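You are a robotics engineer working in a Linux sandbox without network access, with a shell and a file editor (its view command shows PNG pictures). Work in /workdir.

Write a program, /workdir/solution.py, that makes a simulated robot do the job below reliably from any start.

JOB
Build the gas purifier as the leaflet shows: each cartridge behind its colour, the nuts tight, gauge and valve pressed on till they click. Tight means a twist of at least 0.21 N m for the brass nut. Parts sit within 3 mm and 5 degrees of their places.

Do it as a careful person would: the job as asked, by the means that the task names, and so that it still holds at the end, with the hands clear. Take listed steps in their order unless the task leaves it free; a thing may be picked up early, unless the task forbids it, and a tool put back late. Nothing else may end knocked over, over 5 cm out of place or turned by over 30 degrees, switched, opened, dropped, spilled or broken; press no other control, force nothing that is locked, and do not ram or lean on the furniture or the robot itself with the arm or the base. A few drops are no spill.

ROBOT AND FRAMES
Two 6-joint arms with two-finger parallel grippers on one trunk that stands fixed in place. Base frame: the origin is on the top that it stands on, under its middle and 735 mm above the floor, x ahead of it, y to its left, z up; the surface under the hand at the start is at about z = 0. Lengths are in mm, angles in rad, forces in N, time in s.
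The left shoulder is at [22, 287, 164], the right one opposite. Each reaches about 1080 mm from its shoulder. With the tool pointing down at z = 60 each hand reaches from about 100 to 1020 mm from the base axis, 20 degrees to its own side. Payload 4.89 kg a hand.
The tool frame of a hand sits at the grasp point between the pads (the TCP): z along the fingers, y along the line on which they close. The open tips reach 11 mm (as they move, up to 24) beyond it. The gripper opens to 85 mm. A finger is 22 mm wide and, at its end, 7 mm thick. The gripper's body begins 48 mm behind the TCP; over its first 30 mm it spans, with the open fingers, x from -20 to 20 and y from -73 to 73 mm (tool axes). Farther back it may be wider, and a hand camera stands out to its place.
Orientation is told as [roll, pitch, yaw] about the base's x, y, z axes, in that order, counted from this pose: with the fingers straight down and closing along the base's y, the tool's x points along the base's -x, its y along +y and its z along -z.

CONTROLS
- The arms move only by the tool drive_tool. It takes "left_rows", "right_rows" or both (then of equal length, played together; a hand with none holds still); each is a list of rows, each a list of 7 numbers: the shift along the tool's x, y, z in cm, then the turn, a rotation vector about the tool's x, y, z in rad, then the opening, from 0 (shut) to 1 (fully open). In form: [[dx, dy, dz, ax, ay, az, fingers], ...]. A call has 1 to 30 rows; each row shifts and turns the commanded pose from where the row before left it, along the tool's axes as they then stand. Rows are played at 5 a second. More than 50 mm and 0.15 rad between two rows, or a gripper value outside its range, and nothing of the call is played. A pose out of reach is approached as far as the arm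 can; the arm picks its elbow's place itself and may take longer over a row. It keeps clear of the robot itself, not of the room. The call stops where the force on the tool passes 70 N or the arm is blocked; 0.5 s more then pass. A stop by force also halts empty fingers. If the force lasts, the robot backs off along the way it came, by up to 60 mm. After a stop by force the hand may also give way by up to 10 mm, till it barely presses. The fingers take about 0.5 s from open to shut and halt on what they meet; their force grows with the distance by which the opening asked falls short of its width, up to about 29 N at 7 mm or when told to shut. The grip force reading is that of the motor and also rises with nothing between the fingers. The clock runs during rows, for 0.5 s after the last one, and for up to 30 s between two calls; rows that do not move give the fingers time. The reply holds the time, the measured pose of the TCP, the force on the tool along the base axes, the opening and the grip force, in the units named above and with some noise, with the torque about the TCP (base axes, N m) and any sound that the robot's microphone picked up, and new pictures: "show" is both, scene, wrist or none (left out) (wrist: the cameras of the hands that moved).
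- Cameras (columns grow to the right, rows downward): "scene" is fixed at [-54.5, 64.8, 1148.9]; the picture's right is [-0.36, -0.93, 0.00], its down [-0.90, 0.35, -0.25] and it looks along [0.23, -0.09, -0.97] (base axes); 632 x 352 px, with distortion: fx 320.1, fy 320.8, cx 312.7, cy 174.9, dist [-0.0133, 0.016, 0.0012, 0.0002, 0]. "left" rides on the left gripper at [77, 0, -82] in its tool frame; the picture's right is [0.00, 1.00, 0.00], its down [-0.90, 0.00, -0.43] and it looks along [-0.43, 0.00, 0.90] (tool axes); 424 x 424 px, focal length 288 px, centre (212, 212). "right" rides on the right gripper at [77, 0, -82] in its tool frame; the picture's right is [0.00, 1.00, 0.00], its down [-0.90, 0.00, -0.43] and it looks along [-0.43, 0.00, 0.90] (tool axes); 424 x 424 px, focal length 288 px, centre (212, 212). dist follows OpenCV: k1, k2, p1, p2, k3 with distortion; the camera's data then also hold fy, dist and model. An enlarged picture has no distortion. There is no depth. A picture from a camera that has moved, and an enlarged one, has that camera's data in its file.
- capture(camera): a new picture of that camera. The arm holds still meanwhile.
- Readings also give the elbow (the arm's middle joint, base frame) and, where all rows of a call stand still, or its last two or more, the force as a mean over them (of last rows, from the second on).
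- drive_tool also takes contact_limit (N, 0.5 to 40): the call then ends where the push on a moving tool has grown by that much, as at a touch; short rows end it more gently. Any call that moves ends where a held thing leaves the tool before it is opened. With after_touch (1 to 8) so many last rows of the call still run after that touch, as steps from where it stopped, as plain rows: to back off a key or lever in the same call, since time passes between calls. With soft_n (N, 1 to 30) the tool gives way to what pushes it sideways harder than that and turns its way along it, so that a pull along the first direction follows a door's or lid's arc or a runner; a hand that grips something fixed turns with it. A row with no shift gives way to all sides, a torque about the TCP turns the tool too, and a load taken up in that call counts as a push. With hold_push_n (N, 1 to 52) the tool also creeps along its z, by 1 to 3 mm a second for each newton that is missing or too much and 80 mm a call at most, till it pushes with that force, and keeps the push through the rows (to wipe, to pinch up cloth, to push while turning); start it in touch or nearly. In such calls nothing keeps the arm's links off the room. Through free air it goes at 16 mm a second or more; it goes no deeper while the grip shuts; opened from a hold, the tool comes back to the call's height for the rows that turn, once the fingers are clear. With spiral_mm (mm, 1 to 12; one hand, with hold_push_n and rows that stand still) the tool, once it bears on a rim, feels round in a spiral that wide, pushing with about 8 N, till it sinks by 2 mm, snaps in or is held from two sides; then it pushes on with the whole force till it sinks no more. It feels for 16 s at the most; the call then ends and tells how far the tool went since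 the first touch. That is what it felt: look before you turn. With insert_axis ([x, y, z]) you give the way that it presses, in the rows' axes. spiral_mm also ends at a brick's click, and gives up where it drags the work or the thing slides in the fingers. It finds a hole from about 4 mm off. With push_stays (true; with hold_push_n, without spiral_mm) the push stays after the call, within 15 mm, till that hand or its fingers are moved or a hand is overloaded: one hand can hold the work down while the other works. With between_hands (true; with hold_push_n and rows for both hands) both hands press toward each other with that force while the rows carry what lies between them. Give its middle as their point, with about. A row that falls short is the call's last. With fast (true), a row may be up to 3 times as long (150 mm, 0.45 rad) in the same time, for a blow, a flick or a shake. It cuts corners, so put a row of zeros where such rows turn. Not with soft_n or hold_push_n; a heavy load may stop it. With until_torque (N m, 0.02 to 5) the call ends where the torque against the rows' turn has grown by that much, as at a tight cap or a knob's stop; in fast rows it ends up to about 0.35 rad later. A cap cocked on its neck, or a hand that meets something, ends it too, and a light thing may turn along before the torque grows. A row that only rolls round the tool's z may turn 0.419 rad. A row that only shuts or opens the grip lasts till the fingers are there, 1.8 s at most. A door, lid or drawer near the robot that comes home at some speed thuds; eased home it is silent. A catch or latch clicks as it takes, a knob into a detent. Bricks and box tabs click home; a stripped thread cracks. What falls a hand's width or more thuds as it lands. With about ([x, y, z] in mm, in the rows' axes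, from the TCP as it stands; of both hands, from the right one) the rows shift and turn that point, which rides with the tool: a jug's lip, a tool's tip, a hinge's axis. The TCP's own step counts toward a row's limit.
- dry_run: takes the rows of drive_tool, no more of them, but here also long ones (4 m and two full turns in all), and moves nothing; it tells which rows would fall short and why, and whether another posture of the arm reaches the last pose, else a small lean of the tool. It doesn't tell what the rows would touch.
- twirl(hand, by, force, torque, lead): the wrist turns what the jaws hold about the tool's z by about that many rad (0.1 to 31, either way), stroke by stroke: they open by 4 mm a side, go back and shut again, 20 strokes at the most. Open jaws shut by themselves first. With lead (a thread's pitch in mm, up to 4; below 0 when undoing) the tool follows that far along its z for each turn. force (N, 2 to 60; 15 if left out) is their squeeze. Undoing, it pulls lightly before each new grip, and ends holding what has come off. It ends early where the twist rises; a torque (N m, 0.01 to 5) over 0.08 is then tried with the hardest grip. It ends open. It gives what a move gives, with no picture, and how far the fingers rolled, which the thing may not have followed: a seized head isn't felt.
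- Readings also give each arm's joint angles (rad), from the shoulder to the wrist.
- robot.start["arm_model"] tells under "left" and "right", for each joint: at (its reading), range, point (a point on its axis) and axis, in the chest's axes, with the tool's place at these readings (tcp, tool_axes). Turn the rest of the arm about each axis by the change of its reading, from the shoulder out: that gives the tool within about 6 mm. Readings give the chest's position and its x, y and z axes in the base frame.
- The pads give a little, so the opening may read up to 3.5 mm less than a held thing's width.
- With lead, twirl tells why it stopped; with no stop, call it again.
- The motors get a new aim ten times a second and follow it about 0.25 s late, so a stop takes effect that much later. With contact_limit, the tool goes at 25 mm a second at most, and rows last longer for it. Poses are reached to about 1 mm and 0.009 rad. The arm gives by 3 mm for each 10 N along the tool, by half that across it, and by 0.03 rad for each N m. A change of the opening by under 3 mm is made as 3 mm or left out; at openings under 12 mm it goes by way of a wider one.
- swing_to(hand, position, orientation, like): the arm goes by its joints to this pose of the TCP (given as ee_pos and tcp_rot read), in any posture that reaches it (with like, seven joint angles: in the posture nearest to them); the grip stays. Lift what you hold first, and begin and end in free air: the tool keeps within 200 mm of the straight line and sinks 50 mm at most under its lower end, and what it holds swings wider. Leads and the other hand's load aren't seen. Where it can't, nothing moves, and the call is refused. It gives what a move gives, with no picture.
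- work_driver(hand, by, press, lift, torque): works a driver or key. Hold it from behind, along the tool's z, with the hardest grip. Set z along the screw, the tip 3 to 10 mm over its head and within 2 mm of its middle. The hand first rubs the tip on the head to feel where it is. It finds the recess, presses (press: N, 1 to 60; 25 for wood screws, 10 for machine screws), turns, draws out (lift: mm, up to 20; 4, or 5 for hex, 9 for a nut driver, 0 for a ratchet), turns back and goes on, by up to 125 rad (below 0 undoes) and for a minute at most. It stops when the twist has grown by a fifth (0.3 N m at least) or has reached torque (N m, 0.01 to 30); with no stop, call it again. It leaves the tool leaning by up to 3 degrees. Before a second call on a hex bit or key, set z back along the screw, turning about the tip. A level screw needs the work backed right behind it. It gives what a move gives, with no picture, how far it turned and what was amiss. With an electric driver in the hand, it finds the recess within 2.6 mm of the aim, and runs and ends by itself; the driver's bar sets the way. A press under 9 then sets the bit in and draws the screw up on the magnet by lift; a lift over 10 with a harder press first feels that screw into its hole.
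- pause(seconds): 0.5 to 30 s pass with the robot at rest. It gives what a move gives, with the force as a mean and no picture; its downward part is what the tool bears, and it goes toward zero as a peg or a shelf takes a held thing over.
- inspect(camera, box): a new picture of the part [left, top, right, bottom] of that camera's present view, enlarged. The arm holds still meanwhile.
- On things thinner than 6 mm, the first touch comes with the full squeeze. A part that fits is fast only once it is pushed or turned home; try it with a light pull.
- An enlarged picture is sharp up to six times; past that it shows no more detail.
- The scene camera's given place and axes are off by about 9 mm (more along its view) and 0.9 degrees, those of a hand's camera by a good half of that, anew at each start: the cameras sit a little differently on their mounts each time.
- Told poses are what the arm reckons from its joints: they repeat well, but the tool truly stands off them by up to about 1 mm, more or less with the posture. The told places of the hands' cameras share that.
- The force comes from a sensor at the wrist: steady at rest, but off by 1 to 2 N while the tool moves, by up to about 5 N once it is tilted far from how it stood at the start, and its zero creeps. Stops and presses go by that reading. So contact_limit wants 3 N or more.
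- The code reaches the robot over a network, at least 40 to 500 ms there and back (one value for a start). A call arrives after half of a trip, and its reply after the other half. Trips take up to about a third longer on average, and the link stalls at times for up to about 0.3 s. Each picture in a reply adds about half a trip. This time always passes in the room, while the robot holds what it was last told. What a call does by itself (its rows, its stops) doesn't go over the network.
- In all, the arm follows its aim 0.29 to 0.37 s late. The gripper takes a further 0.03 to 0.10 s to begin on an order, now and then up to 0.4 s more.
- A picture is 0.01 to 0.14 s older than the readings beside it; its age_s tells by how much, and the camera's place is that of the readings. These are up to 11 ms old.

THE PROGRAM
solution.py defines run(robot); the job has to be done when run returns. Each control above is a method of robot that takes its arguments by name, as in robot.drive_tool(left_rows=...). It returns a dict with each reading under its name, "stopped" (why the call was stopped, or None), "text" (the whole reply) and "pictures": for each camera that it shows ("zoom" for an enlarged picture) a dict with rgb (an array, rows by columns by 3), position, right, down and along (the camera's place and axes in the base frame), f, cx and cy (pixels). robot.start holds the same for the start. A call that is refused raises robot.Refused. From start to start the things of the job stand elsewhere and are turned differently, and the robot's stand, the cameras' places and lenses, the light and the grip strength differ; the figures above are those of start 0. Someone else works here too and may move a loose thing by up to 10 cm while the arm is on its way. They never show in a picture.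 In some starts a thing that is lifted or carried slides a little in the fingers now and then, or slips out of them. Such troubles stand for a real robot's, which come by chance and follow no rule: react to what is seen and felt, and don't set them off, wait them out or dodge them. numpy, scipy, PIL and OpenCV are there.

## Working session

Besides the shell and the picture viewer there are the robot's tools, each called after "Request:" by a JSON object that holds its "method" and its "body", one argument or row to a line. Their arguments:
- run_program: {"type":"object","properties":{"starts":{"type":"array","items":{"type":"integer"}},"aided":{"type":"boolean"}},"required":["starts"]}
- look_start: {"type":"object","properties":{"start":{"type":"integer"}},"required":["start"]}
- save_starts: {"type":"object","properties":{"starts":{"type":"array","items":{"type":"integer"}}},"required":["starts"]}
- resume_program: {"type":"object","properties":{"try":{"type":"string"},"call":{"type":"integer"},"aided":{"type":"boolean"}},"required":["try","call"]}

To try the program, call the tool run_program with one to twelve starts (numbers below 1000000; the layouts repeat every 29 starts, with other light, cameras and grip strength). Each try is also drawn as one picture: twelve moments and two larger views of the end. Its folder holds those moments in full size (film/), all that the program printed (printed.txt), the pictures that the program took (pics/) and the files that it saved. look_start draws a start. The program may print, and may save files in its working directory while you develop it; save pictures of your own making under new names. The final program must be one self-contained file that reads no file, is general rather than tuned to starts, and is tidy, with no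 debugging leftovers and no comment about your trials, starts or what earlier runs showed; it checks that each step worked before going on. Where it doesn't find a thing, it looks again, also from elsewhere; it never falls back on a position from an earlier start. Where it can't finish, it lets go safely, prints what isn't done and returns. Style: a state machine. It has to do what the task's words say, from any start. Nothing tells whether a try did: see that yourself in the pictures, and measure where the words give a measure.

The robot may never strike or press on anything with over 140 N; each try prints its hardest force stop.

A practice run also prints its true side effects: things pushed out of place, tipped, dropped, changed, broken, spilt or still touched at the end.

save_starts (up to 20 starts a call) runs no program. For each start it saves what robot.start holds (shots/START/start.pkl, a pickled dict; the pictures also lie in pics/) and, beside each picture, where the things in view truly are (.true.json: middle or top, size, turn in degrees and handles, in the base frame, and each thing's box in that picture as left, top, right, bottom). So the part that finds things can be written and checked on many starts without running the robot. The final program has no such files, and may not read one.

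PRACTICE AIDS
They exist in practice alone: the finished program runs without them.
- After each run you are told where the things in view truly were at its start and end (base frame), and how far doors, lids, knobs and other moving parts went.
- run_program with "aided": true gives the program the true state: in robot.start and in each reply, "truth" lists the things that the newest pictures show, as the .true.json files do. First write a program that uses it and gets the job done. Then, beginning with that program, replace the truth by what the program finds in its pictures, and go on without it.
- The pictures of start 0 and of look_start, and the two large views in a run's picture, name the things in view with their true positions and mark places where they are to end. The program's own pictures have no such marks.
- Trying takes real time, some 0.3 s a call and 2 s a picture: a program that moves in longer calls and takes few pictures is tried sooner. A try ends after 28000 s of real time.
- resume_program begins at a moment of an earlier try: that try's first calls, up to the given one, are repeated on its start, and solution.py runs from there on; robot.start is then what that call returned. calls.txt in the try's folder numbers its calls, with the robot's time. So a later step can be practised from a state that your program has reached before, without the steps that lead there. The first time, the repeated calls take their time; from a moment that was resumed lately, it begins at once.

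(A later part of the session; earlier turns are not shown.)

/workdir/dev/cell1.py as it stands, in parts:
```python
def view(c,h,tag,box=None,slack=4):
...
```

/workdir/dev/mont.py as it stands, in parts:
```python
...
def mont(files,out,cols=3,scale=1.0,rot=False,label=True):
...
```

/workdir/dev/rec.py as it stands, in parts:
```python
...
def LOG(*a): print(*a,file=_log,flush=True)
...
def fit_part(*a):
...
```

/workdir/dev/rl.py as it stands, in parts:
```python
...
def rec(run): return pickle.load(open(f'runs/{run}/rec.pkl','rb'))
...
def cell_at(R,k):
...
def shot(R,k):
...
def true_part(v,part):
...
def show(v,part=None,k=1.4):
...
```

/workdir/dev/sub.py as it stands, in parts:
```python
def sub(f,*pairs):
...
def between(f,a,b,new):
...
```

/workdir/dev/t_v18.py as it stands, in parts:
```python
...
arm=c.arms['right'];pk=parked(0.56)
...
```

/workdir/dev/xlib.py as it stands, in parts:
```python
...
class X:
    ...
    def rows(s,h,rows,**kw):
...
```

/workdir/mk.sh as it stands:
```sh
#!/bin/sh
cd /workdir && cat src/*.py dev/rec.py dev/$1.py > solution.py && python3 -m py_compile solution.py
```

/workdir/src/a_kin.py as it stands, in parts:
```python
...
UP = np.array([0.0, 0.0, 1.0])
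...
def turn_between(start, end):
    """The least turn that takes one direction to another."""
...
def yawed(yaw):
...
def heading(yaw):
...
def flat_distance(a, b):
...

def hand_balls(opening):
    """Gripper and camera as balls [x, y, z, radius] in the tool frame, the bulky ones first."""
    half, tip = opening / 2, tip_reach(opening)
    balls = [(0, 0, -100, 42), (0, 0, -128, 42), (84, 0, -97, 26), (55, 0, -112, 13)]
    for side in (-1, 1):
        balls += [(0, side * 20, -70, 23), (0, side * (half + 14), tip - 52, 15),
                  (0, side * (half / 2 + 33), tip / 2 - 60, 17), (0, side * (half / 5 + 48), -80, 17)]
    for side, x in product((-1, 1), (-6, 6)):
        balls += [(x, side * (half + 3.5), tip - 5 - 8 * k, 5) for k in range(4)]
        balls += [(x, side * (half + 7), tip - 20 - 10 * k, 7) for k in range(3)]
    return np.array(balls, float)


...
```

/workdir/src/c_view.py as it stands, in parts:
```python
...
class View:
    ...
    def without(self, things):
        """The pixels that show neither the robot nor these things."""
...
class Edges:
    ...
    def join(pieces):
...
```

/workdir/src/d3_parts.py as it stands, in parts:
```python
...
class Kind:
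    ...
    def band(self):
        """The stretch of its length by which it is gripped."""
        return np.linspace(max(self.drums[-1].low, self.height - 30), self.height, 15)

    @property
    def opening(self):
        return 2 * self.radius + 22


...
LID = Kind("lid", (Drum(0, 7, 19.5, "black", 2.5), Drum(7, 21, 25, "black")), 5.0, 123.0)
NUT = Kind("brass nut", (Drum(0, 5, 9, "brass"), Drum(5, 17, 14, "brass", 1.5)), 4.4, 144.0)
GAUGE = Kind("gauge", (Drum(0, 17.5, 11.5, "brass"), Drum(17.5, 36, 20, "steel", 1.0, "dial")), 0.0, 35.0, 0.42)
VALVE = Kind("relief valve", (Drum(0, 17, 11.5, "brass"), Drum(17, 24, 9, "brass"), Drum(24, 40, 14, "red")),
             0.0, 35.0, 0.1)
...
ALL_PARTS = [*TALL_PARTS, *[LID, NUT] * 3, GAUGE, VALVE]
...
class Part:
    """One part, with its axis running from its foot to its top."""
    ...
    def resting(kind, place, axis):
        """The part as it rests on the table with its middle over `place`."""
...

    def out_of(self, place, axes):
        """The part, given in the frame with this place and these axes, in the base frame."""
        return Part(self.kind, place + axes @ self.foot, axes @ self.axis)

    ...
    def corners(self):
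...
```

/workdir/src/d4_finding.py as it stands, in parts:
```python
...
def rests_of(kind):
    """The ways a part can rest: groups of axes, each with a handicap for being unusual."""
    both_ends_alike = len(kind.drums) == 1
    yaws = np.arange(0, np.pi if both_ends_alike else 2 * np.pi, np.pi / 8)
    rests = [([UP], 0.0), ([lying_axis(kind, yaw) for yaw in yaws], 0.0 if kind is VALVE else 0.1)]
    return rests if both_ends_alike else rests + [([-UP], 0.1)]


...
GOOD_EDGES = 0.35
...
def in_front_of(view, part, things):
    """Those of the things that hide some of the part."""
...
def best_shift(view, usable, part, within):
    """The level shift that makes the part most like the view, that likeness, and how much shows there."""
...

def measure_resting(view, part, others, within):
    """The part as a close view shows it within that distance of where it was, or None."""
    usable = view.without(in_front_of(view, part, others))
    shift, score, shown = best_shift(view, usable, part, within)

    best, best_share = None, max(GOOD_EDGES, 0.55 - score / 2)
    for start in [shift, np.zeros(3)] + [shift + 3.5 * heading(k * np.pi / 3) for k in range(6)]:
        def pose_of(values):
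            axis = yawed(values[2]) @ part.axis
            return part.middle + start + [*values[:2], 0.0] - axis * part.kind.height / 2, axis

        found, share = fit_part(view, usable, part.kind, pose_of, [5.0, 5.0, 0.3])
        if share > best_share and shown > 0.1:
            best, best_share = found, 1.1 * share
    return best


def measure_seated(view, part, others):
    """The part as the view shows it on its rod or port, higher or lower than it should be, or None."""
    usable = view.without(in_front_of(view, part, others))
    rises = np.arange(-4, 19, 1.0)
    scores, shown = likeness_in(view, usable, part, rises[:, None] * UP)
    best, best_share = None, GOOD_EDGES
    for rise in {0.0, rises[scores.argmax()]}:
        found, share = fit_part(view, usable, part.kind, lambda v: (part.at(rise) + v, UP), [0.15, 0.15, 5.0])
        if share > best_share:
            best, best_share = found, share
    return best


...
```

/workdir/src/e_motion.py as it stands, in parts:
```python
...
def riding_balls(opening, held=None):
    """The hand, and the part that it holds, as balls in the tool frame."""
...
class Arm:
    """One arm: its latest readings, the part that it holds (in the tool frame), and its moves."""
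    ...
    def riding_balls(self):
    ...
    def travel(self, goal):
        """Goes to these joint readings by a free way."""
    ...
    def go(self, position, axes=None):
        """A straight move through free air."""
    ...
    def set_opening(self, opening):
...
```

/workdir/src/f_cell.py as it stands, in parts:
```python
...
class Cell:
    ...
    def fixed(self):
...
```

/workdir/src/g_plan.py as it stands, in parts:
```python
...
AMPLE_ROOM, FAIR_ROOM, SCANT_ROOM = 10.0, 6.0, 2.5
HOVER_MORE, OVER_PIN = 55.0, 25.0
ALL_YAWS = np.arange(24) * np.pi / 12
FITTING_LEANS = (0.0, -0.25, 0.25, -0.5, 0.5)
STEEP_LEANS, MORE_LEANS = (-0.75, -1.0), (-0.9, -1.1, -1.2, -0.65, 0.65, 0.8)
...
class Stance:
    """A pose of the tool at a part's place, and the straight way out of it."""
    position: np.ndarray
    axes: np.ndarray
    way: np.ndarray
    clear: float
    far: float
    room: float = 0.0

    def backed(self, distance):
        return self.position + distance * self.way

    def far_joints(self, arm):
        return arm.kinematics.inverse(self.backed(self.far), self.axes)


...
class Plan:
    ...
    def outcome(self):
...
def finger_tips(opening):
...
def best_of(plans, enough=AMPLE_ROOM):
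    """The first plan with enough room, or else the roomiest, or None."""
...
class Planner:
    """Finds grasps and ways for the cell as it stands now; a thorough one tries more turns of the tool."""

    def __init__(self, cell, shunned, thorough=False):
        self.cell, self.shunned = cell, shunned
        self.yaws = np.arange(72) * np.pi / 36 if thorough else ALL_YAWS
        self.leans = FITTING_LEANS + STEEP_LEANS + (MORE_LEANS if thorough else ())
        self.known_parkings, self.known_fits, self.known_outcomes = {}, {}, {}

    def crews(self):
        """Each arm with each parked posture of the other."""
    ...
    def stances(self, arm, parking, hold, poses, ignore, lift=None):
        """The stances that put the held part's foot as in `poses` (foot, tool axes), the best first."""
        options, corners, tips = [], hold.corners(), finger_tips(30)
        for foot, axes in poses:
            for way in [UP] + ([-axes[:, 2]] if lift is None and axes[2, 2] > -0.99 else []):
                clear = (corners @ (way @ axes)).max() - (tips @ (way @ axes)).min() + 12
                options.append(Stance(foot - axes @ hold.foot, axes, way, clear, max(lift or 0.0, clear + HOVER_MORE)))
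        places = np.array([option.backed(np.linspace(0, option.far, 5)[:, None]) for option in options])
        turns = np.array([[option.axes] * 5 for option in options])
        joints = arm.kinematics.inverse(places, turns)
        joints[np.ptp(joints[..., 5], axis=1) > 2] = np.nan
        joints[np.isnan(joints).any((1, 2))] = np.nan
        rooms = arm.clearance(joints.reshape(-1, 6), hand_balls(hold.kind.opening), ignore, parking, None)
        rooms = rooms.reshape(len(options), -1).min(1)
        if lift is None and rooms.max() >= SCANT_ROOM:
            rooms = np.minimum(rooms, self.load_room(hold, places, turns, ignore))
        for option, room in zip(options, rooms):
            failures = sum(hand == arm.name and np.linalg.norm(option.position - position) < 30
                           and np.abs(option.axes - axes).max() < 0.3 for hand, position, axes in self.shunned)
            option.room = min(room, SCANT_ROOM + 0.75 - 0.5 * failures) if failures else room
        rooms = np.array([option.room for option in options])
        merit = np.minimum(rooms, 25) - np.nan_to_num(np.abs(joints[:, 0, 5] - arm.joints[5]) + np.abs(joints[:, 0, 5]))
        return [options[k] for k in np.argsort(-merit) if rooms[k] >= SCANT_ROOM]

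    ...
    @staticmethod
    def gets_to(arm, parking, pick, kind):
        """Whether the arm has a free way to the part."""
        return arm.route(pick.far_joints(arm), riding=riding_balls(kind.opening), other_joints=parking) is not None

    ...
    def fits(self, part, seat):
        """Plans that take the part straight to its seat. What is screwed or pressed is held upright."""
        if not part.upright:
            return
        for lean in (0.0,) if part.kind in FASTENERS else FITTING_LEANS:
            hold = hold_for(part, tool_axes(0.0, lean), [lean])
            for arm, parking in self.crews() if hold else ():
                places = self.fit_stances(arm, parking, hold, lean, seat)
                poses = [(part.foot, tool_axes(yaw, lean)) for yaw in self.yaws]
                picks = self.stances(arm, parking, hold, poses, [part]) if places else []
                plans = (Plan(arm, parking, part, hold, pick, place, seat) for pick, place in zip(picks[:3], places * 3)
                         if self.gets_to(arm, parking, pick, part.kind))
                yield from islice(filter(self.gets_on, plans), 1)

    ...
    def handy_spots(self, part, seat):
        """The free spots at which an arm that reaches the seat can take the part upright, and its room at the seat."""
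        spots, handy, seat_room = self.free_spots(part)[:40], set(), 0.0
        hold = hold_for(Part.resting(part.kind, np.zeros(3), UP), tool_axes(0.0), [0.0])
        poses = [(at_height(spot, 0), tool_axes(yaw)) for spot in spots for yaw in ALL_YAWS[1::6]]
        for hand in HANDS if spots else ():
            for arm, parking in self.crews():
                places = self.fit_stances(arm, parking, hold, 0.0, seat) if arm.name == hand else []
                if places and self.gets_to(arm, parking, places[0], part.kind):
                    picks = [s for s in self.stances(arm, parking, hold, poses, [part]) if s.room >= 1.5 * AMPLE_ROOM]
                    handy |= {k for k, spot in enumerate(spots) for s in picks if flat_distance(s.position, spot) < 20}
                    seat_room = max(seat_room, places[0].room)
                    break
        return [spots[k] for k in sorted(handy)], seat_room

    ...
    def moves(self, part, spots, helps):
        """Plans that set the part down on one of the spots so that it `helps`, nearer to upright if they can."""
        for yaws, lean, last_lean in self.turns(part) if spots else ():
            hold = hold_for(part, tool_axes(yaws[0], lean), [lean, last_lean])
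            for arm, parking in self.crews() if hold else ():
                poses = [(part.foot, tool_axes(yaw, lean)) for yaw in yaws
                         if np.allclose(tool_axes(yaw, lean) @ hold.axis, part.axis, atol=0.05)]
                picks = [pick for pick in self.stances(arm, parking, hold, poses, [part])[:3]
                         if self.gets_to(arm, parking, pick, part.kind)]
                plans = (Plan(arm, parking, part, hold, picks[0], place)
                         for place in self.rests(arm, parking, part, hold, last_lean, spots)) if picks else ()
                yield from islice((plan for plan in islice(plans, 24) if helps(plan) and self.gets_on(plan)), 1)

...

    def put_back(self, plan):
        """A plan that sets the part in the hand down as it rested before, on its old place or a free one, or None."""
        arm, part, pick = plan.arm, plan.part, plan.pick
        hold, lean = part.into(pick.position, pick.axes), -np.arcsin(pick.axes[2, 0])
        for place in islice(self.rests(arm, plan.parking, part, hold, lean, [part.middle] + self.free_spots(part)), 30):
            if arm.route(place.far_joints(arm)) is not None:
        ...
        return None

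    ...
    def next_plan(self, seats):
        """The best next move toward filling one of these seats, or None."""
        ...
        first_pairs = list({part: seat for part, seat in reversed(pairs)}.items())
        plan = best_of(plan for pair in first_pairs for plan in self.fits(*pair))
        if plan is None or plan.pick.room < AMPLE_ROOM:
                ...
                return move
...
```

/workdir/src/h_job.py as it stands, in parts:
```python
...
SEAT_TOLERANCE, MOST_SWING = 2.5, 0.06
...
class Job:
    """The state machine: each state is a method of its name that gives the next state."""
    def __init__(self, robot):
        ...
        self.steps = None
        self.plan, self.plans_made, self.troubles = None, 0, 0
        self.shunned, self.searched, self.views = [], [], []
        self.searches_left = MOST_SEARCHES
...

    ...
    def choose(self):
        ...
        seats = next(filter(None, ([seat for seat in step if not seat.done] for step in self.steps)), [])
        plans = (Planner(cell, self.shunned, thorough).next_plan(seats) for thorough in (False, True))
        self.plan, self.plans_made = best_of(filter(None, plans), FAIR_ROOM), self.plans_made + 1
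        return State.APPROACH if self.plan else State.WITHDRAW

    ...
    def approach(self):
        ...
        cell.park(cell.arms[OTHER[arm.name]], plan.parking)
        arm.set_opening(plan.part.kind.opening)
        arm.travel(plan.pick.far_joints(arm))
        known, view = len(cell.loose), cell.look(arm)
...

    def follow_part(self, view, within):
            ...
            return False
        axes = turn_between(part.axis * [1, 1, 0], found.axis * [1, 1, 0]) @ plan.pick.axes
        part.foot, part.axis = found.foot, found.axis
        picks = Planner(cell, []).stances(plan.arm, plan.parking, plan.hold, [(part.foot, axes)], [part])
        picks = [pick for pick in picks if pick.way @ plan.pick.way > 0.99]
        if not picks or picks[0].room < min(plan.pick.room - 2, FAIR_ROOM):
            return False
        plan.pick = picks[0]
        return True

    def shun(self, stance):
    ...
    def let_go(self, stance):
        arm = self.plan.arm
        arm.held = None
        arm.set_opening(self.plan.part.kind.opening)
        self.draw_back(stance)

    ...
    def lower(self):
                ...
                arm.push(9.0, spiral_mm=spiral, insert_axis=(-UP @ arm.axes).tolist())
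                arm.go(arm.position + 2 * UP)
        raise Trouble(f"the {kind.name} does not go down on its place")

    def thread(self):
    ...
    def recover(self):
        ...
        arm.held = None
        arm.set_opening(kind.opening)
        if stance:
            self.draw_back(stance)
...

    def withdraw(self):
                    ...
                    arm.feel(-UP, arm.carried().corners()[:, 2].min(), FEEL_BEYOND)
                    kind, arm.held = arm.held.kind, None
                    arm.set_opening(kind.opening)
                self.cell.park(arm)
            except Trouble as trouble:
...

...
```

```bash
cd /workdir && cat dev/t_rest.py; ls runs | tail -40; cat > dev/t_flip.py <<'EOF'
exec(open('dev/rl.py').read())
def flipped(p): return Part.resting(p.kind,p.middle,-p.axis)
def best_fit(view,part,others,within):
    usable=view.without(in_front_of(view,part,others));shift,score,shown=best_shift(view,usable,part,within);out=[]
    for start in [shift,np.zeros(3)]+[shift+3.5*heading(k*np.pi/3) for k in range(6)]:
        def pose_of(values):
            axis=yawed(values[2])@part.axis
            return part.middle+start+[*values[:2],0.0]-axis*part.kind.height/2,axis
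        f,sh=fit_part(view,usable,part.kind,pose_of,[5.,5.,.3]);out.append((sh,f))
    sh,f=max(out,key=lambda o:o[0]);return sh,score,f
import re
ims=[]
for run in sys.argv[1:]:
    R=rec(run);log=open(f'runs/{run}/log.txt').read().split('\n')
    for i,l in enumerate(log):
        m=re.match(r'\d+ t\d+ s(\d+) approach>GRASP cpu\d+ (\w+)\[([^\]]*)\](\[[^\]]*\])?',l)
        if not m or m[2] not in('lid','nut','gauge','valve') or m[4]: continue
        kind={'lid':LID,'nut':NUT,'gauge':GAUGE,'valve':VALVE}[m[2]];foot=np.array(eval(m[3]))
        res=[]
        for k in(0,1):
            c,v=shot(R,int(m[1])+k);p=Part(kind,foot,UP);oth=c.fixed()+[q for q in c.loose if flat_distance(q.foot,foot)>20]
            a,b=best_fit(v,p,oth,6),best_fit(v,flipped(p),oth,6);t=true_part(v,p)
            res.append(f"up {a[0]:.2f} ({a[1]:.2f}) flip {b[0]:.2f} ({b[1]:.2f})")
            if k and t and t.get('tilt',0)>90 and len(ims)<4: ims+= [show(v,a[2]),show(v,b[2])]
        print(run,m[1],m[2],t and t.get('tilt'),' | '.join(res))
if ims: mont(ims,'v/a.png',2) 
EOF
cat dev/mont.py; python3 dev/t_flip.py 030_start18
```

```text
exec(open('dev/rl.py').read())
import re
def cases(pat):
    for d in sorted(glob.glob(f'runs/{pat}*/rec.pkl')):
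        run=d.split('/')[1];R=None;cur=None
        for l in open(f'runs/{run}/log.txt'):
            m=re.search(r'choose>APPROACH cpu\d+ #(\d+) (\w+)(\[.*?\])',l)
            if m: cur=(int(m[1]),np.array(eval(m[3])))
            m=re.match(r'\s+s(\d+) measure_resting (None|d(\[.*?\]))',l)
            if m:
                yield run,int(m[1]),cur[1].copy(),m[2]=='None'
                if m[3]: cur=(cur[0],cur[1]+eval(m[3]))
RC={}
def load(run,k,foot):
    if run not in RC: RC.clear();RC[run]=rec(run)
    c,v=shot(RC[run],k);part=min(c.loose,key=lambda p:np.linalg.norm(p.foot-foot));part.foot=foot;return c,v,part
if __name__=='__main__':
    ims=[]
    for run,k,foot,none in cases('024'):
        if none:
            c,v,p=load(run,k,foot);u=v.without(in_front_of(v,p,c.fixed()+c.loose));sh,sc,shown=best_shift(v,u,p,6)
            print(run,k,p.kind.name,sh,round(sc,2),round(shown,2),round(v.focal))
            im=show(v,p,1.)
            if v.focal<300:
                x,y=np.clip(v.project(p.middle),90,334).astype(int);im=show(v,p,2.)[2*y-180:2*y+180,2*x-180:2*x+180]
            im=cv2.resize(im,(340,340),interpolation=cv2.INTER_AREA);cv2.putText(im,f'{run[9:]} s{k}',(3,15),0,.5,(0,0,255),1);ims.append(im)
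    while len(ims)%5: ims.append(0*ims[0])
    cv2.imwrite('v/a.png',np.vstack([np.hstack(ims[i:i+5]) for i in range(0,len(ims),5)]))
024_start20
024_start21
024_start22
024_start23
024_start24
024_start7
024_start9
025_start0
026_start0
026_start1
026_start15
026_start19
026_start20
026_start22
026_start24
026_start3
026_start4
026_start7
027_start22
027_start24
027_start7
028_start10
028_start11
028_start12
028_start13
028_start14
028_start15
028_start22
028_start24
028_start5
028_start6
029_start11
030_start11
030_start16
030_start17
030_start18
030_start25
030_start26
030_start28
030_start6
import sys,cv2,numpy as np
def mont(files,out,cols=3,scale=1.0,rot=False,label=True):
    ims=[]
    for f in files:
        im=cv2.imread(f) if isinstance(f,str) else f
        if rot: im=np.ascontiguousarray(im[::-1,::-1])
        if scale!=1: im=cv2.resize(im,None,fx=scale,fy=scale,interpolation=cv2.INTER_CUBIC if scale>1 else cv2.INTER_AREA)
        if label and isinstance(f,str): cv2.putText(im,f.split('/')[-1][:-4],(4,14),0,0.45,(0,0,255),1)
        ims.append(im)
    H=max(i.shape[0] for i in ims);W=max(i.shape[1] for i in ims)
    cols=min(cols,len(ims));rows=(len(ims)+cols-1)//cols
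    o=np.zeros((rows*H,cols*W,3),np.uint8)
    for k,i in enumerate(ims): o[k//cols*H:k//cols*H+i.shape[0],k%cols*W:k%cols*W+i.shape[1]]=i
    cv2.imwrite(out,o)
if __name__=='__main__':
    mont(sys.argv[5:],sys.argv[1],int(sys.argv[2]),float(sys.argv[3]),sys.argv[4]=='r')
030_start18 70 lid 0 up 1.00 (0.88) flip 0.30 (0.91) | up 0.80 (0.99) flip 0.27 (0.99)
030_start18 75 lid 180 up 0.46 (0.95) flip 0.61 (0.96) | up 0.41 (0.90) flip 0.51 (0.95)
030_start18 85 lid 180 up 0.42 (0.87) flip 0.63 (0.97) | up 0.36 (0.83) flip 0.54 (0.92)
030_start18 93 lid 180 up 0.40 (0.87) flip 0.62 (0.98) | up 0.36 (0.82) flip 0.56 (0.91)
030_start18 101 lid 180 up 0.40 (0.88) flip 0.65 (0.99) | up 0.36 (0.83) flip 0.55 (0.93)
030_start18 109 lid 180 up 0.47 (0.90) flip 0.61 (0.99) | up 0.38 (0.85) flip 0.53 (0.93)
030_start18 117 lid 180 up 0.47 (0.90) flip 0.62 (0.96) | up 0.38 (0.84) flip 0.54 (0.95)
030_start18 125 lid 180 up 0.48 (0.90) flip 0.62 (0.97) | up 0.36 (0.86) flip 0.54 (0.94)
030_start18 133 lid 180 up 0.46 (0.90) flip 0.61 (0.95) | up 0.38 (0.83) flip 0.52 (0.94)
030_start18 141 lid 180 up 0.45 (0.87) flip 0.63 (0.98) | up 0.35 (0.83) flip 0.55 (0.93)
030_start18 149 lid 180 up 0.46 (0.88) flip 0.63 (0.98) | up 0.34 (0.83) flip 0.58 (0.92)
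030_start18 159 lid 0 up 0.94 (0.95) flip 0.29 (1.00) | up 0.83 (0.93) flip 0.26 (1.00)
030_start18 165 lid 0 up 0.98 (0.95) flip 0.30 (0.98) | up 0.86 (0.82) flip 0.28 (0.89)
030_start18 171 lid 0 up 0.99 (0.97) flip 0.30 (1.00) | up 0.80 (0.98) flip 0.25 (0.98)
030_start18 176 lid 0 up 0.98 (0.95) flip 0.27 (0.99) | up 0.86 (0.92) flip 0.28 (0.98)
030_start18 182 nut 0 up 0.76 (0.98) flip 0.50 (0.98) | up 0.58 (0.95) flip 0.41 (0.98)
030_start18 186 nut 0 up 0.89 (0.97) flip 0.50 (0.97) | up 0.75 (0.99) flip 0.35 (0.98)
030_start18 192 nut 0 up 0.76 (0.94) flip 0.49 (0.95) | up 0.65 (0.97) flip 0.39 (0.98)
030_start18 196 nut 0 up 0.82 (0.99) flip 0.47 (0.99) | up 0.82 (0.96) flip 0.36 (1.00)
030_start18 202 nut 0 up 0.76 (0.95) flip 0.51 (0.96) | up 0.75 (0.94) flip 0.43 (0.96)
030_start18 206 nut 0 up 0.84 (0.98) flip 0.46 (0.98) | up 0.77 (0.96) flip 0.38 (0.99)
030_start18 212 gauge 0 up 0.53 (0.77) flip 0.24 (0.29) | up 0.76 (0.22) flip 0.28 (0.33)
```

View /workdir/v/a.png

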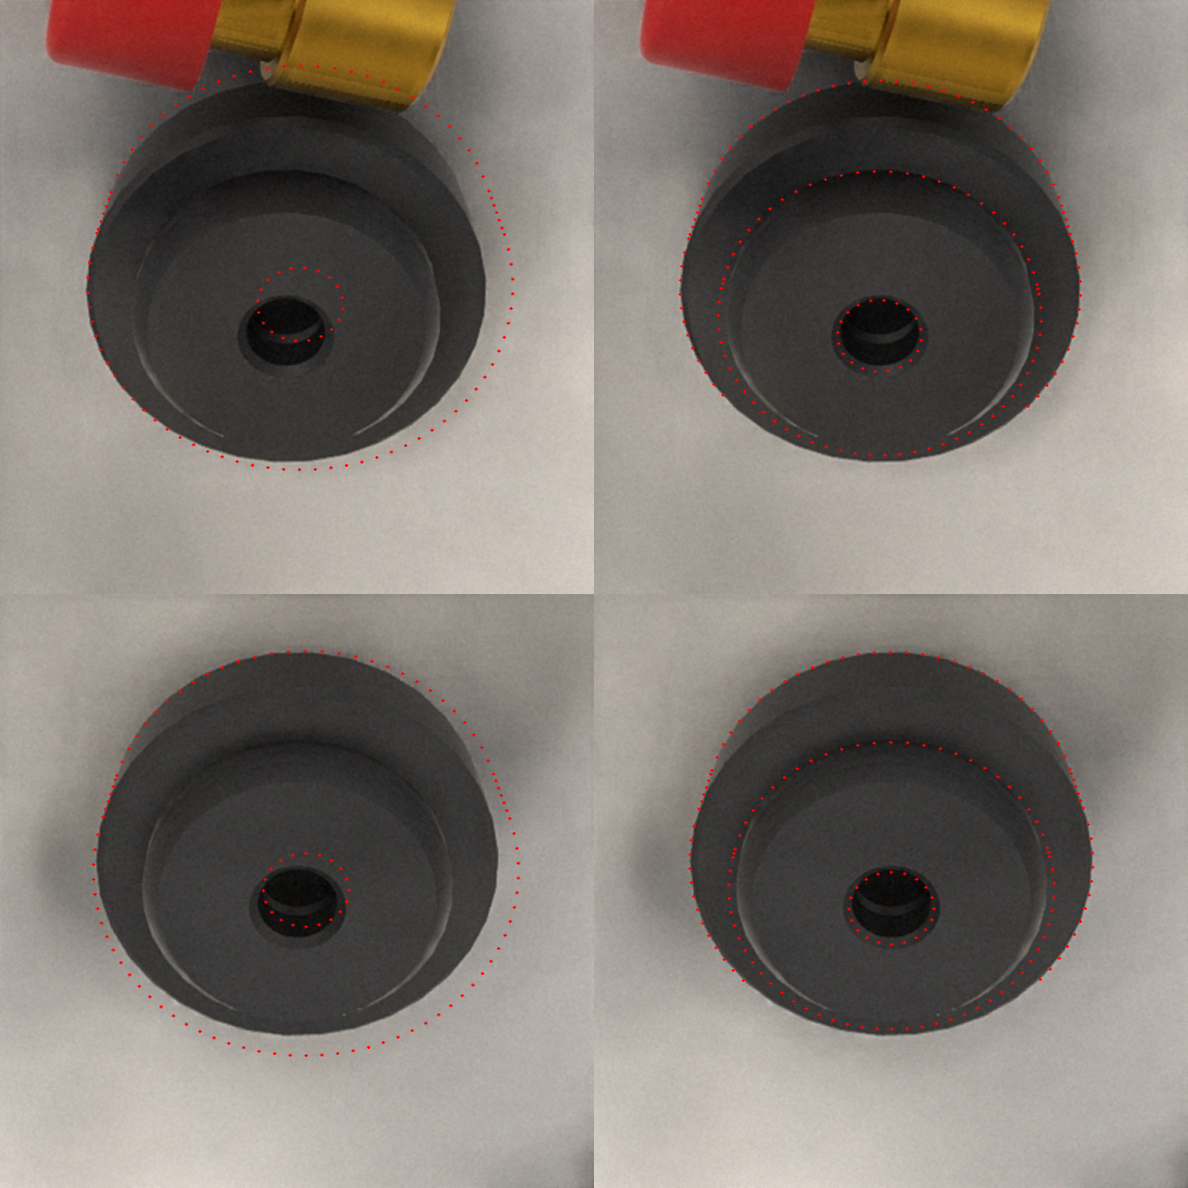

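```bash
cd /workdir && timeout 560 python3 dev/t_flip.py 030_start11 030_start16 030_start17 030_start25 030_start26 030_start28 030_start6 028_start12 028_start13 028_start14 028_start15 028_start22 028_start24 028_start5 > /tmp/flip.txt; python3 - <<'EOF'
import re,collections
D=collections.defaultdict(list)
for l in open('/tmp/flip.txt'):
    w=l.split();n=[float(x) for x in re.findall(r'(?:up|flip) (\d\.\d+)',l)]
    D[w[2]].append((round(n[1]/max(n[0],.01),2),round(n[3]/max(n[2],.01),2),n,w[0],w[1]))
for k,v in D.items():
    print(k,len(v));[print('  ',x) for x in sorted(v,key=lambda x:-max(x[:2]))[:4]]
EOF
```

```text
lid 42
   (0.41, 0.48, [0.74, 0.3, 0.6, 0.29], '028_start13', '76')
   (0.38, 0.39, [0.88, 0.33, 0.84, 0.33], '030_start28', '81')
   (0.39, 0.34, [0.75, 0.29, 0.61, 0.21], '028_start24', '76')
   (0.35, 0.29, [1.0, 0.35, 0.82, 0.24], '030_start11', '75')
nut 74
   (1.03, 0.66, [0.59, 0.61, 0.59, 0.39], '028_start22', '93')
   (0.97, 0.58, [0.69, 0.67, 0.62, 0.36], '028_start24', '98')
   (0.89, 0.62, [0.76, 0.68, 0.55, 0.34], '030_start28', '103')
   (0.86, 0.75, [0.76, 0.65, 0.55, 0.41], '030_start28', '93')
gauge 14
   (0.6, 0.36, [0.5, 0.3, 0.75, 0.27], '030_start16', '122')
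   (0.55, 0.31, [0.58, 0.32, 0.81, 0.25], '028_start14', '118')
   (0.52, 0.33, [0.54, 0.28, 0.83, 0.27], '030_start28', '113')
   (0.51, 0.33, [0.61, 0.31, 0.76, 0.25], '028_start5', '113')
valve 16
   (0.64, 0.44, [0.59, 0.38, 0.71, 0.31], '028_start24', '124')
   (0.62, 0.35, [0.58, 0.36, 0.89, 0.31], '028_start24', '128')
   (0.61, 0.34, [0.61, 0.37, 0.92, 0.31], '028_start12', '134')
   (0.59, 0.36, [0.59, 0.35, 0.91, 0.33], '030_start11', '119')
```

```bash
cd /workdir && cat dev/sub.py && cat src/d1_manifold.py | sed -n 1,75p
```

```text
def sub(f,*pairs):
    s=open(f).read()
    for old,new in pairs:
        assert s.count(old)==1,(f,old,s.count(old))
        s=s.replace(old,new)
    open(f,'w').write(s)
def between(f,a,b,new):
    s=open(f).read();assert s.count(a)==1,(f,a,s.count(a));i=s.index(a);j=s.index(b,i+1) if b else len(s)
    open(f,'w').write(s[:i]+new+s[j:])


# ---------------------------------------------------------------- the manifold

# Its own frame: the origin is on the table under the middle rod, x toward its back, y toward the gauge.
BLOCK_FRONT, BLOCK_BACK, BLOCK_SIDE, BLOCK_TOP = -88.0, 40.0, 124.0, 30.0
ROD_RADIUS, ROD_TOP = 4.0, 155.0
RODS = ((0.0, 80.0), (0.0, 0.0), (0.0, -80.0))
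BOSS_RADIUS, BOSS_TOP = 18.0, 42.0
PORT_AHEAD, PORT_SIDE, PORT_RADIUS, PORT_TOP = -64.0, 40.0, 4.5, 51.0
GAUGE_PORT, RELIEF_PORT = (PORT_AHEAD, PORT_SIDE), (PORT_AHEAD, -PORT_SIDE)
HEX_RADIUS, HEX_TOP = 10.2, 38.4
LABEL_COLOURS = ("blue", "orange", "black")


def manifold_edges(eye):
    corners = np.array([[BLOCK_FRONT, -BLOCK_SIDE, BLOCK_TOP], [BLOCK_BACK, -BLOCK_SIDE, BLOCK_TOP],
                        [BLOCK_BACK, BLOCK_SIDE, BLOCK_TOP], [BLOCK_FRONT, BLOCK_SIDE, BLOCK_TOP]])
    pieces = []
    for start, end in zip(corners, np.roll(corners, -1, 0)):
        edge = line_edges(start, end, unit(np.cross(end - start, UP)), LIGHTER)
        pieces += [edge.where(facing(edge, eye) > 0.1),
                   line_edges(start, end, edge.outward[0], ANY_STEP).where(facing(edge, eye) < -0.02)]
    for _, y in RODS:
        for z, inside in ((BOSS_TOP, LIGHTER), (BLOCK_TOP, -LIGHTER)):
            ring = ring_edges(np.array([0.0, y, z]), UP, BOSS_RADIUS, inside)
            pieces.append(ring.where(facing(ring, eye) > 0.15))
        pieces.append(flank_edges(np.array([0.0, y, BOSS_TOP + 5]), UP, ROD_TOP - BOSS_TOP - 20, ROD_RADIUS,
                                  eye, -LIGHTER))
    for y in (-PORT_SIDE, PORT_SIDE):
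        corners = [np.array([PORT_AHEAD, y, 0.0]) + HEX_RADIUS * heading(k * np.pi / 3) for k in range(7)]
        for start, end in zip(corners, corners[1:]):
            outward = unit(np.cross(end - start, UP))
            z = BLOCK_TOP if outward @ (eye - start) > 0 else HEX_TOP
            edge = line_edges(start + z * UP, end + z * UP, outward, YELLOWER, 2.5)
            pieces.append(edge.where(~hidden_by(edge, eye, np.array([PORT_AHEAD, y, HEX_TOP]), UP,
                                                PORT_TOP - HEX_TOP + 1, PORT_RADIUS + 1)))
    return Edges.join(pieces)


def level_pose(values):
    """The pose of an upright thing from x, y, yaw and, if given, its height over the table."""
    return np.array([values[0], values[1], values[3] if len(values) > 3 else 0.0]), yawed(values[2])


def spot_manifold(view):
    """The manifold's x, y and yaw from its pair of brass ports, and how well its edges agree."""
    count, _, stats, centres = cv2.connectedComponentsWithStats(
        ((view.colour("brass") > 75) & view.open).astype(np.uint8))
    spots = view.on_level(centres[1:], HEX_TOP + 2)
    ports = [spot for spot, area in zip(spots, stats[1:, cv2.CC_STAT_AREA])
             if 100 < area * view.pixel_size(spot) ** 2 < 900]
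    best, best_share = None, 0.0
    for gauge_port in ports:
        for valve_port in ports:
            if abs(flat_distance(gauge_port, valve_port) - 2 * PORT_SIDE) < 8:
                side = gauge_port - valve_port
                yaw = np.arctan2(-side[0], side[1])
                start = np.array([*((gauge_port + valve_port) / 2 - PORT_AHEAD * heading(yaw))[:2], yaw])
                values, share = fit_pose([view], manifold_edges, level_pose, start, np.array([5.0, 5.0, 0.05]),
                                         (5, 3, 2))
                shown = view.sample(view.open, view.project(
                    level_pose(values)[0] + manifold_edges(1e3 * UP).points @ yawed(values[2]).T)[None]).mean()
                if share * min(1.0, shown / 0.7) > best_share:
                    best, best_share = values, share * min(1.0, shown / 0.7)
    return best, best_share


class Manifold:
    """Where the manifold stands, for each hand as that hand reckons."""

    def __init__(self, values):
        self.by_hand = {hand: np.append(values[:3], 0.0) for hand in HANDS}
        self.views = []
        self.stand_at(values)
```

```bash
cd /workdir && sed -n 75,125p src/d1_manifold.py && cat > /tmp/p.py <<'EOF'
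exec(open('dev/sub.py').read())
sub('src/d3_parts.py',
('''        return np.linspace(max(self.drums[-1].low, self.height - 30), self.height, 15)

    @property
    def opening(self):
        return 2 * self.radius + 22
''','''        return np.linspace(max(self.drums[-1].low, self.height - 30), self.height, 15)

    @property
    def reversible(self):
        return len(self.drums) == 1
'''),
('''    def out_of(self, place, axes):''','''    def reversed(self):
        """The part at rest the other way round, with its widest drum where it is."""
        axis, widest = self.axis * [-1, -1, 1 if self.lying else -1], self.kind.drums[-1]
        offset = (widest.low + widest.high - self.kind.height) / 2
        return Part.resting(self.kind, self.middle + offset * (self.axis - axis), axis)

    def out_of(self, place, axes):'''))
sub('src/d4_finding.py',
('''    both_ends_alike = len(kind.drums) == 1
    yaws = np.arange(0, np.pi if both_ends_alike else''','''    yaws = np.arange(0, np.pi if kind.reversible else'''),
('return rests if both_ends_alike else','return rests if kind.reversible else'))
between('src/d4_finding.py','def measure_resting','def measure_seated','''def fit_resting(view, usable, part, within):
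    """The best fit of the part as it rests within that distance of where it was, and its merit."""
    shift, score, shown = best_shift(view, usable, part, within)
    best, best_share = None, max(GOOD_EDGES, 0.55 - score / 2)
    for start in [shift, np.zeros(3)] + [shift + 3.5 * heading(k * np.pi / 3) for k in range(6)]:
        def pose_of(values):
            axis = yawed(values[2]) @ part.axis
            return part.middle + start + [*values[:2], 0.0] - axis * part.kind.height / 2, axis

        found, share = fit_part(view, usable, part.kind, pose_of, [5.0, 5.0, 0.3])
        if share > best_share and shown > 0.1:
            best, best_share = found, 1.1 * share
    return best, best_share


def measure_resting(view, part, others, within):
    """The part as a close view shows it near where it was, perhaps the other way round, or None."""
    usable = view.without(in_front_of(view, part, others))
    found, merit = fit_resting(view, usable, part, within)
    if part.kind.reversible:
        return found
    reverse, reverse_merit = fit_resting(view, usable, part.reversed(), within)
    return reverse if reverse and reverse_merit > 1.15 * merit else found


''')
sub('src/g_plan.py',
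('HOVER_MORE, OVER_PIN = 55.0, 25.0\n','HOVER_MORE, OVER_PIN = 55.0, 25.0\nAMPLE_SLACK, SCANT_SLACK = 22.0, 11.0\n'),
('''    """A pose of the tool at a part's place, and the straight way out of it."""
    position: np.ndarray
    axes: np.ndarray
''','''    """A pose of the tool at a part's place, the fingers' opening there, and the straight way out of it."""
    position: np.ndarray
    axes: np.ndarray
    opening: float
'''),
('''    """Finds grasps and ways for the cell as it stands now; a thorough one tries more turns of the tool."""
''','''    """Finds grasps and ways for the cell as it stands now.

    A thorough one tries more turns of the tool, and opens the fingers less."""
'''),
('''        self.cell, self.shunned = cell, shunned
''','''        self.cell, self.shunned, self.thorough = cell, shunned, thorough
'''),
('''        options, corners, tips = [], hold.corners(), finger_tips(30)
''','''        options, corners, tips = [], hold.corners(), finger_tips(30)
        opening = 2 * hold.kind.radius + (SCANT_SLACK if self.thorough else AMPLE_SLACK)
'''),
('''                options.append(Stance(foot - axes @ hold.foot, axes, way, clear, max(lift or 0.0, clear + HOVER_MORE)))
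''','''                far = max(lift or 0.0, clear + HOVER_MORE)
                options.append(Stance(foot - axes @ hold.foot, axes, opening, way, clear, far))
'''),
('hand_balls(hold.kind.opening)','hand_balls(opening)'),
('''    def gets_to(arm, parking, pick, kind):''','''    def gets_to(arm, parking, pick):'''),
('riding_balls(kind.opening)','riding_balls(pick.opening)'),
('''                         if self.gets_to(arm, parking, pick, part.kind))''','''                         if self.gets_to(arm, parking, pick))'''),
('self.gets_to(arm, parking, places[0], part.kind)','self.gets_to(arm, parking, places[0])'),
('if self.gets_to(arm, parking, pick, part.kind)]','if self.gets_to(arm, parking, pick)]'),
('''    def put_back(self, plan):''','''    def pick_anew(self, plan, axes):
        """The plan's grasp at its part's present place, with the tool's axes as given, or None."""
        picks = self.stances(plan.arm, plan.parking, plan.hold, [(plan.part.foot, axes)], [plan.part])
        return next((pick for pick in picks if pick.way @ plan.pick.way > 0.99), None)

    def put_back(self, plan):'''),
('''        plan = best_of(plan for pair in first_pairs for plan in self.fits(*pair))''','''        plan = best_of(plan for pair in first_pairs for plan in self.fits(*pair))'''))
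sub('src/h_job.py',
('''        self.plan, self.plans_made, self.troubles = None, 0, 0
''','''        self.plan, self.thorough, self.plans_made, self.troubles = None, False, 0, 0
'''),
('''        plans = (Planner(cell, self.shunned, thorough).next_plan(seats) for thorough in (False, True))
        self.plan, self.plans_made = best_of(filter(None, plans), FAIR_ROOM), self.plans_made + 1
''','''        self.plan, self.thorough = Planner(cell, self.shunned).next_plan(seats), False
        if self.plan is None or self.plan.room < FAIR_ROOM:
            plan = Planner(cell, self.shunned, thorough=True).next_plan(seats)
            if plan and (self.plan is None or plan.room > self.plan.room):
                self.plan, self.thorough = plan, True
        self.plans_made += 1
'''),
('arm.set_opening(plan.part.kind.opening)\n        arm.travel(plan.pick','arm.set_opening(plan.pick.opening)\n        arm.travel(plan.pick'),
('''        axes = turn_between(part.axis * [1, 1, 0], found.axis * [1, 1, 0]) @ plan.pick.axes
        part.foot, part.axis = found.foot, found.axis
        picks = Planner(cell, []).stances(plan.arm, plan.parking, plan.hold, [(part.foot, axes)], [part])
        picks = [pick for pick in picks if pick.way @ plan.pick.way > 0.99]
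        if not picks or picks[0].room < min(plan.pick.room - 2, FAIR_ROOM):
            return False
        plan.pick = picks[0]
        return True
''','''        before, part.foot, part.axis = part.axis, found.foot, found.axis
        axes = turn_between(before * [1, 1, 0], part.axis * [1, 1, 0]) @ plan.pick.axes
        pick = Planner(cell, [], self.thorough).pick_anew(plan, axes) if before @ part.axis > 0.3 else None
        if pick is None or pick.room < min(plan.pick.room - 2, FAIR_ROOM):
            return False
        plan.pick = pick
        return True
'''),
('arm.set_opening(self.plan.part.kind.opening)','arm.set_opening(stance.opening)'),
('''        arm.set_opening(kind.opening)
        if stance:''','''        arm.set_opening(plan.pick.opening)
        if stance:'''),
('''                    kind, arm.held = arm.held.kind, None
                    arm.set_opening(kind.opening)
''','''                    arm.held = None
                    arm.set_opening(arm.opening + AMPLE_SLACK)
'''),
('''                arm.go(arm.position + 2 * UP)
''','''                arm.go(arm.position + 2 * UP)
                highest = max(highest, kind.seat + 2 * SEAT_TOLERANCE)
'''))
EOF
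python3 /tmp/p.py && grep -n "kind.opening\|\.opening" src/*.py dev/*.py | grep -v "arm.opening\|self.opening" | cut -c1-170
```

```text
        self.stand_at(values)

    def stand_at(self, values):
        """Sets up its solids: the block, the lugs and hose nipples on its ends, the rods and the ports."""
        self.values = np.array(values[:3], float)
        self.block = [self.box([BLOCK_FRONT, -BLOCK_SIDE, 0], [BLOCK_BACK, BLOCK_SIDE, BLOCK_TOP]),
                      self.box([-38, -BLOCK_SIDE - 22, 0], [32, BLOCK_SIDE + 22, 24])]
        self.pins = {spot: Post(self.point([*spot, 0]), ROD_RADIUS, ROD_TOP) for spot in RODS}
        self.pins.update({spot: Post(self.point([*spot, 0]), PORT_RADIUS, PORT_TOP)
                          for spot in (GAUGE_PORT, RELIEF_PORT)})
        self.solids = self.block + list(self.pins.values())

    @property
    def yaw(self):
        return self.values[2]

    def point(self, local, hand=None):
        place, axes = level_pose(self.values if hand is None else self.by_hand[hand])
        return place + np.asarray(local, float) @ axes.T

    def box(self, low, high):
        low, high = np.array(low, float), np.array(high, float)
        return Box(self.point((low + high) / 2), yawed(self.yaw), (high - low) / 2)

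    def envelope(self):
        return self.box([BLOCK_FRONT, -BLOCK_SIDE, 0], [BLOCK_BACK, BLOCK_SIDE, ROD_TOP])

    def add_view(self, view):
        """Keeps a view for the calibration if the manifold shows well in it."""
        values, share = spot_manifold(view)
        if share < 0.5 or flat_distance(values, self.values) > 40:
            values, share = fit_pose([view], manifold_edges, level_pose, self.by_hand[view.arm.name],
                                     np.array([8.0, 8.0, 0.02, 4.0]), (12, 8, 5, 3, 2))
        if share >= 0.5:
            self.views.append((view, values))
        return share >= 0.5

    def calibrate(self, arms):
        """Solves for the manifold's pose and for how both cameras sit on their mounts."""
        spread = np.array([1e3, 1e3, 10.0] + [4.0, 4.0, 4.0, 0.007, 0.007, 0.007, 0.8, 0.8, 0.002, 0.6] * 2)
        start = np.concatenate([self.values, np.zeros(20)])
        values, poses = start, [pose for _, pose in self.views]

        def of_hand(v, hand):
            own = v[3 + 10 * HANDS.index(hand):][:10]
            return own[:6], np.append(v[:3], 0.0) + own[6:]

        for reach in (4, 3, 2):
            sightings = []
            for (view, _), pose in zip(self.views, poses):
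                place, axes = level_pose(pose)
src/f_cell.py:122:        own, other = (a.kinematics.balls(a.joints, hand_balls(a.opening)) for a in (arm, self.arms[OTHER[arm.name]]))
src/g_plan.py:162:        return arm.route(pick.far_joints(arm), riding=riding_balls(pick.opening), other_joints=parking) is not None
src/h_job.py:199:        arm.set_opening(plan.pick.opening)
src/h_job.py:288:        arm.set_opening(stance.opening)
src/h_job.py:429:        arm.set_opening(plan.pick.opening)
dev/whyplan.py:12:                rid=riding_balls(part.kind.opening,hold)
```

```bash
cd /workdir && sed -i 's/rid=riding_balls(part.kind.opening,hold)/rid=riding_balls(2*part.kind.radius+22,hold)/' dev/whyplan.py && cat > dev/drop.py <<'EOF'
# dev only: lets go of some parts on the way, to exercise the recovery
_rng=np.random.default_rng();DROPS={'n':0,'seen':set()}
DROP_P={'cartridge':.12,'sleeve':.12,'lid':.25,'nut':.25,'gauge':.6,'valve':.5}
_follow=Arm.follow
def _df(arm,legs):
    if TAG[0]=='carry' and arm.held and arm.asked_opening==0 and DROPS['n']<5:
        name=arm.held.kind.name.split()[-1]
        if name not in DROPS['seen'] and _rng.random()<DROP_P[name]:
            DROPS['seen'].add(name);DROPS['n']+=1
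            play=arm.play
            def p(rows,**o):
                del arm.play
                k=int(_rng.integers(0,len(rows)));rows=[list(r) for r in rows[:k+3]]
                for r in rows[k:]: r[6]=min(1.,(2*arm.held.kind.radius+14)/85)
                arm.asked_opening=1;arm.play(rows);arm.asked_opening=0
                LOG('   DROP',name,k,R(arm.position));return arm.set_opening(0)
            arm.play=p
    return _follow(arm,legs)
Arm.follow=_df
_search=Job.search
def _ds(j):
    r=_search(j);T=TRUTH.get('last') or []
    LOG('      truth',[(t['name'].split()[-1],t['centre'],t.get('tilt')) for t in T if 'centre' in t and any(k.name.split()[-1] in t['name'] for k in ALL_PARTS) and not any(np.linalg.norm(p.middle-t['centre'])<6 for p in j.cell.fitted+j.cell.loose[:-1])])
    return r
Job.search=_ds
EOF
./mk.sh drop && python3 dev/t_v18.py 2>&1 | head -3; cat > /tmp/q.py <<'EOF'
exec(open('dev/rl.py').read())
R=rec('030_start18');c=cell_at(R,-1);sh=R['states'][-1]['shunned']
seats=[s for st in c.steps for s in st if not s.done]
for th in(False,True):
    t=time.time();p=Planner(c,sh,th).next_plan(seats);print(p and (p.room,p.outcome.axis,p.pick.opening),time.time()-t)
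EOF
python3 /tmp/q.py
```

```text
[('relief valve', array([ 460., -381.,   12.]), array([-0.38,  0.92,  0.1 ]))] [] 10
[(array([ 460., -123.,    0.]), np.float64(0.04), {'place': array([ 460.4435636 , -123.04780569,    0.        ]), 'yaw': np.float64(0.04465895975711064), 'half_width': 214.0})]
24 19.71056676570155 24
None 1.774599552154541
(np.float64(6.034056424640742), array([ 0.49750208, -0.86169888,  0.09983342]), 39.0) 9.976784467697144
```

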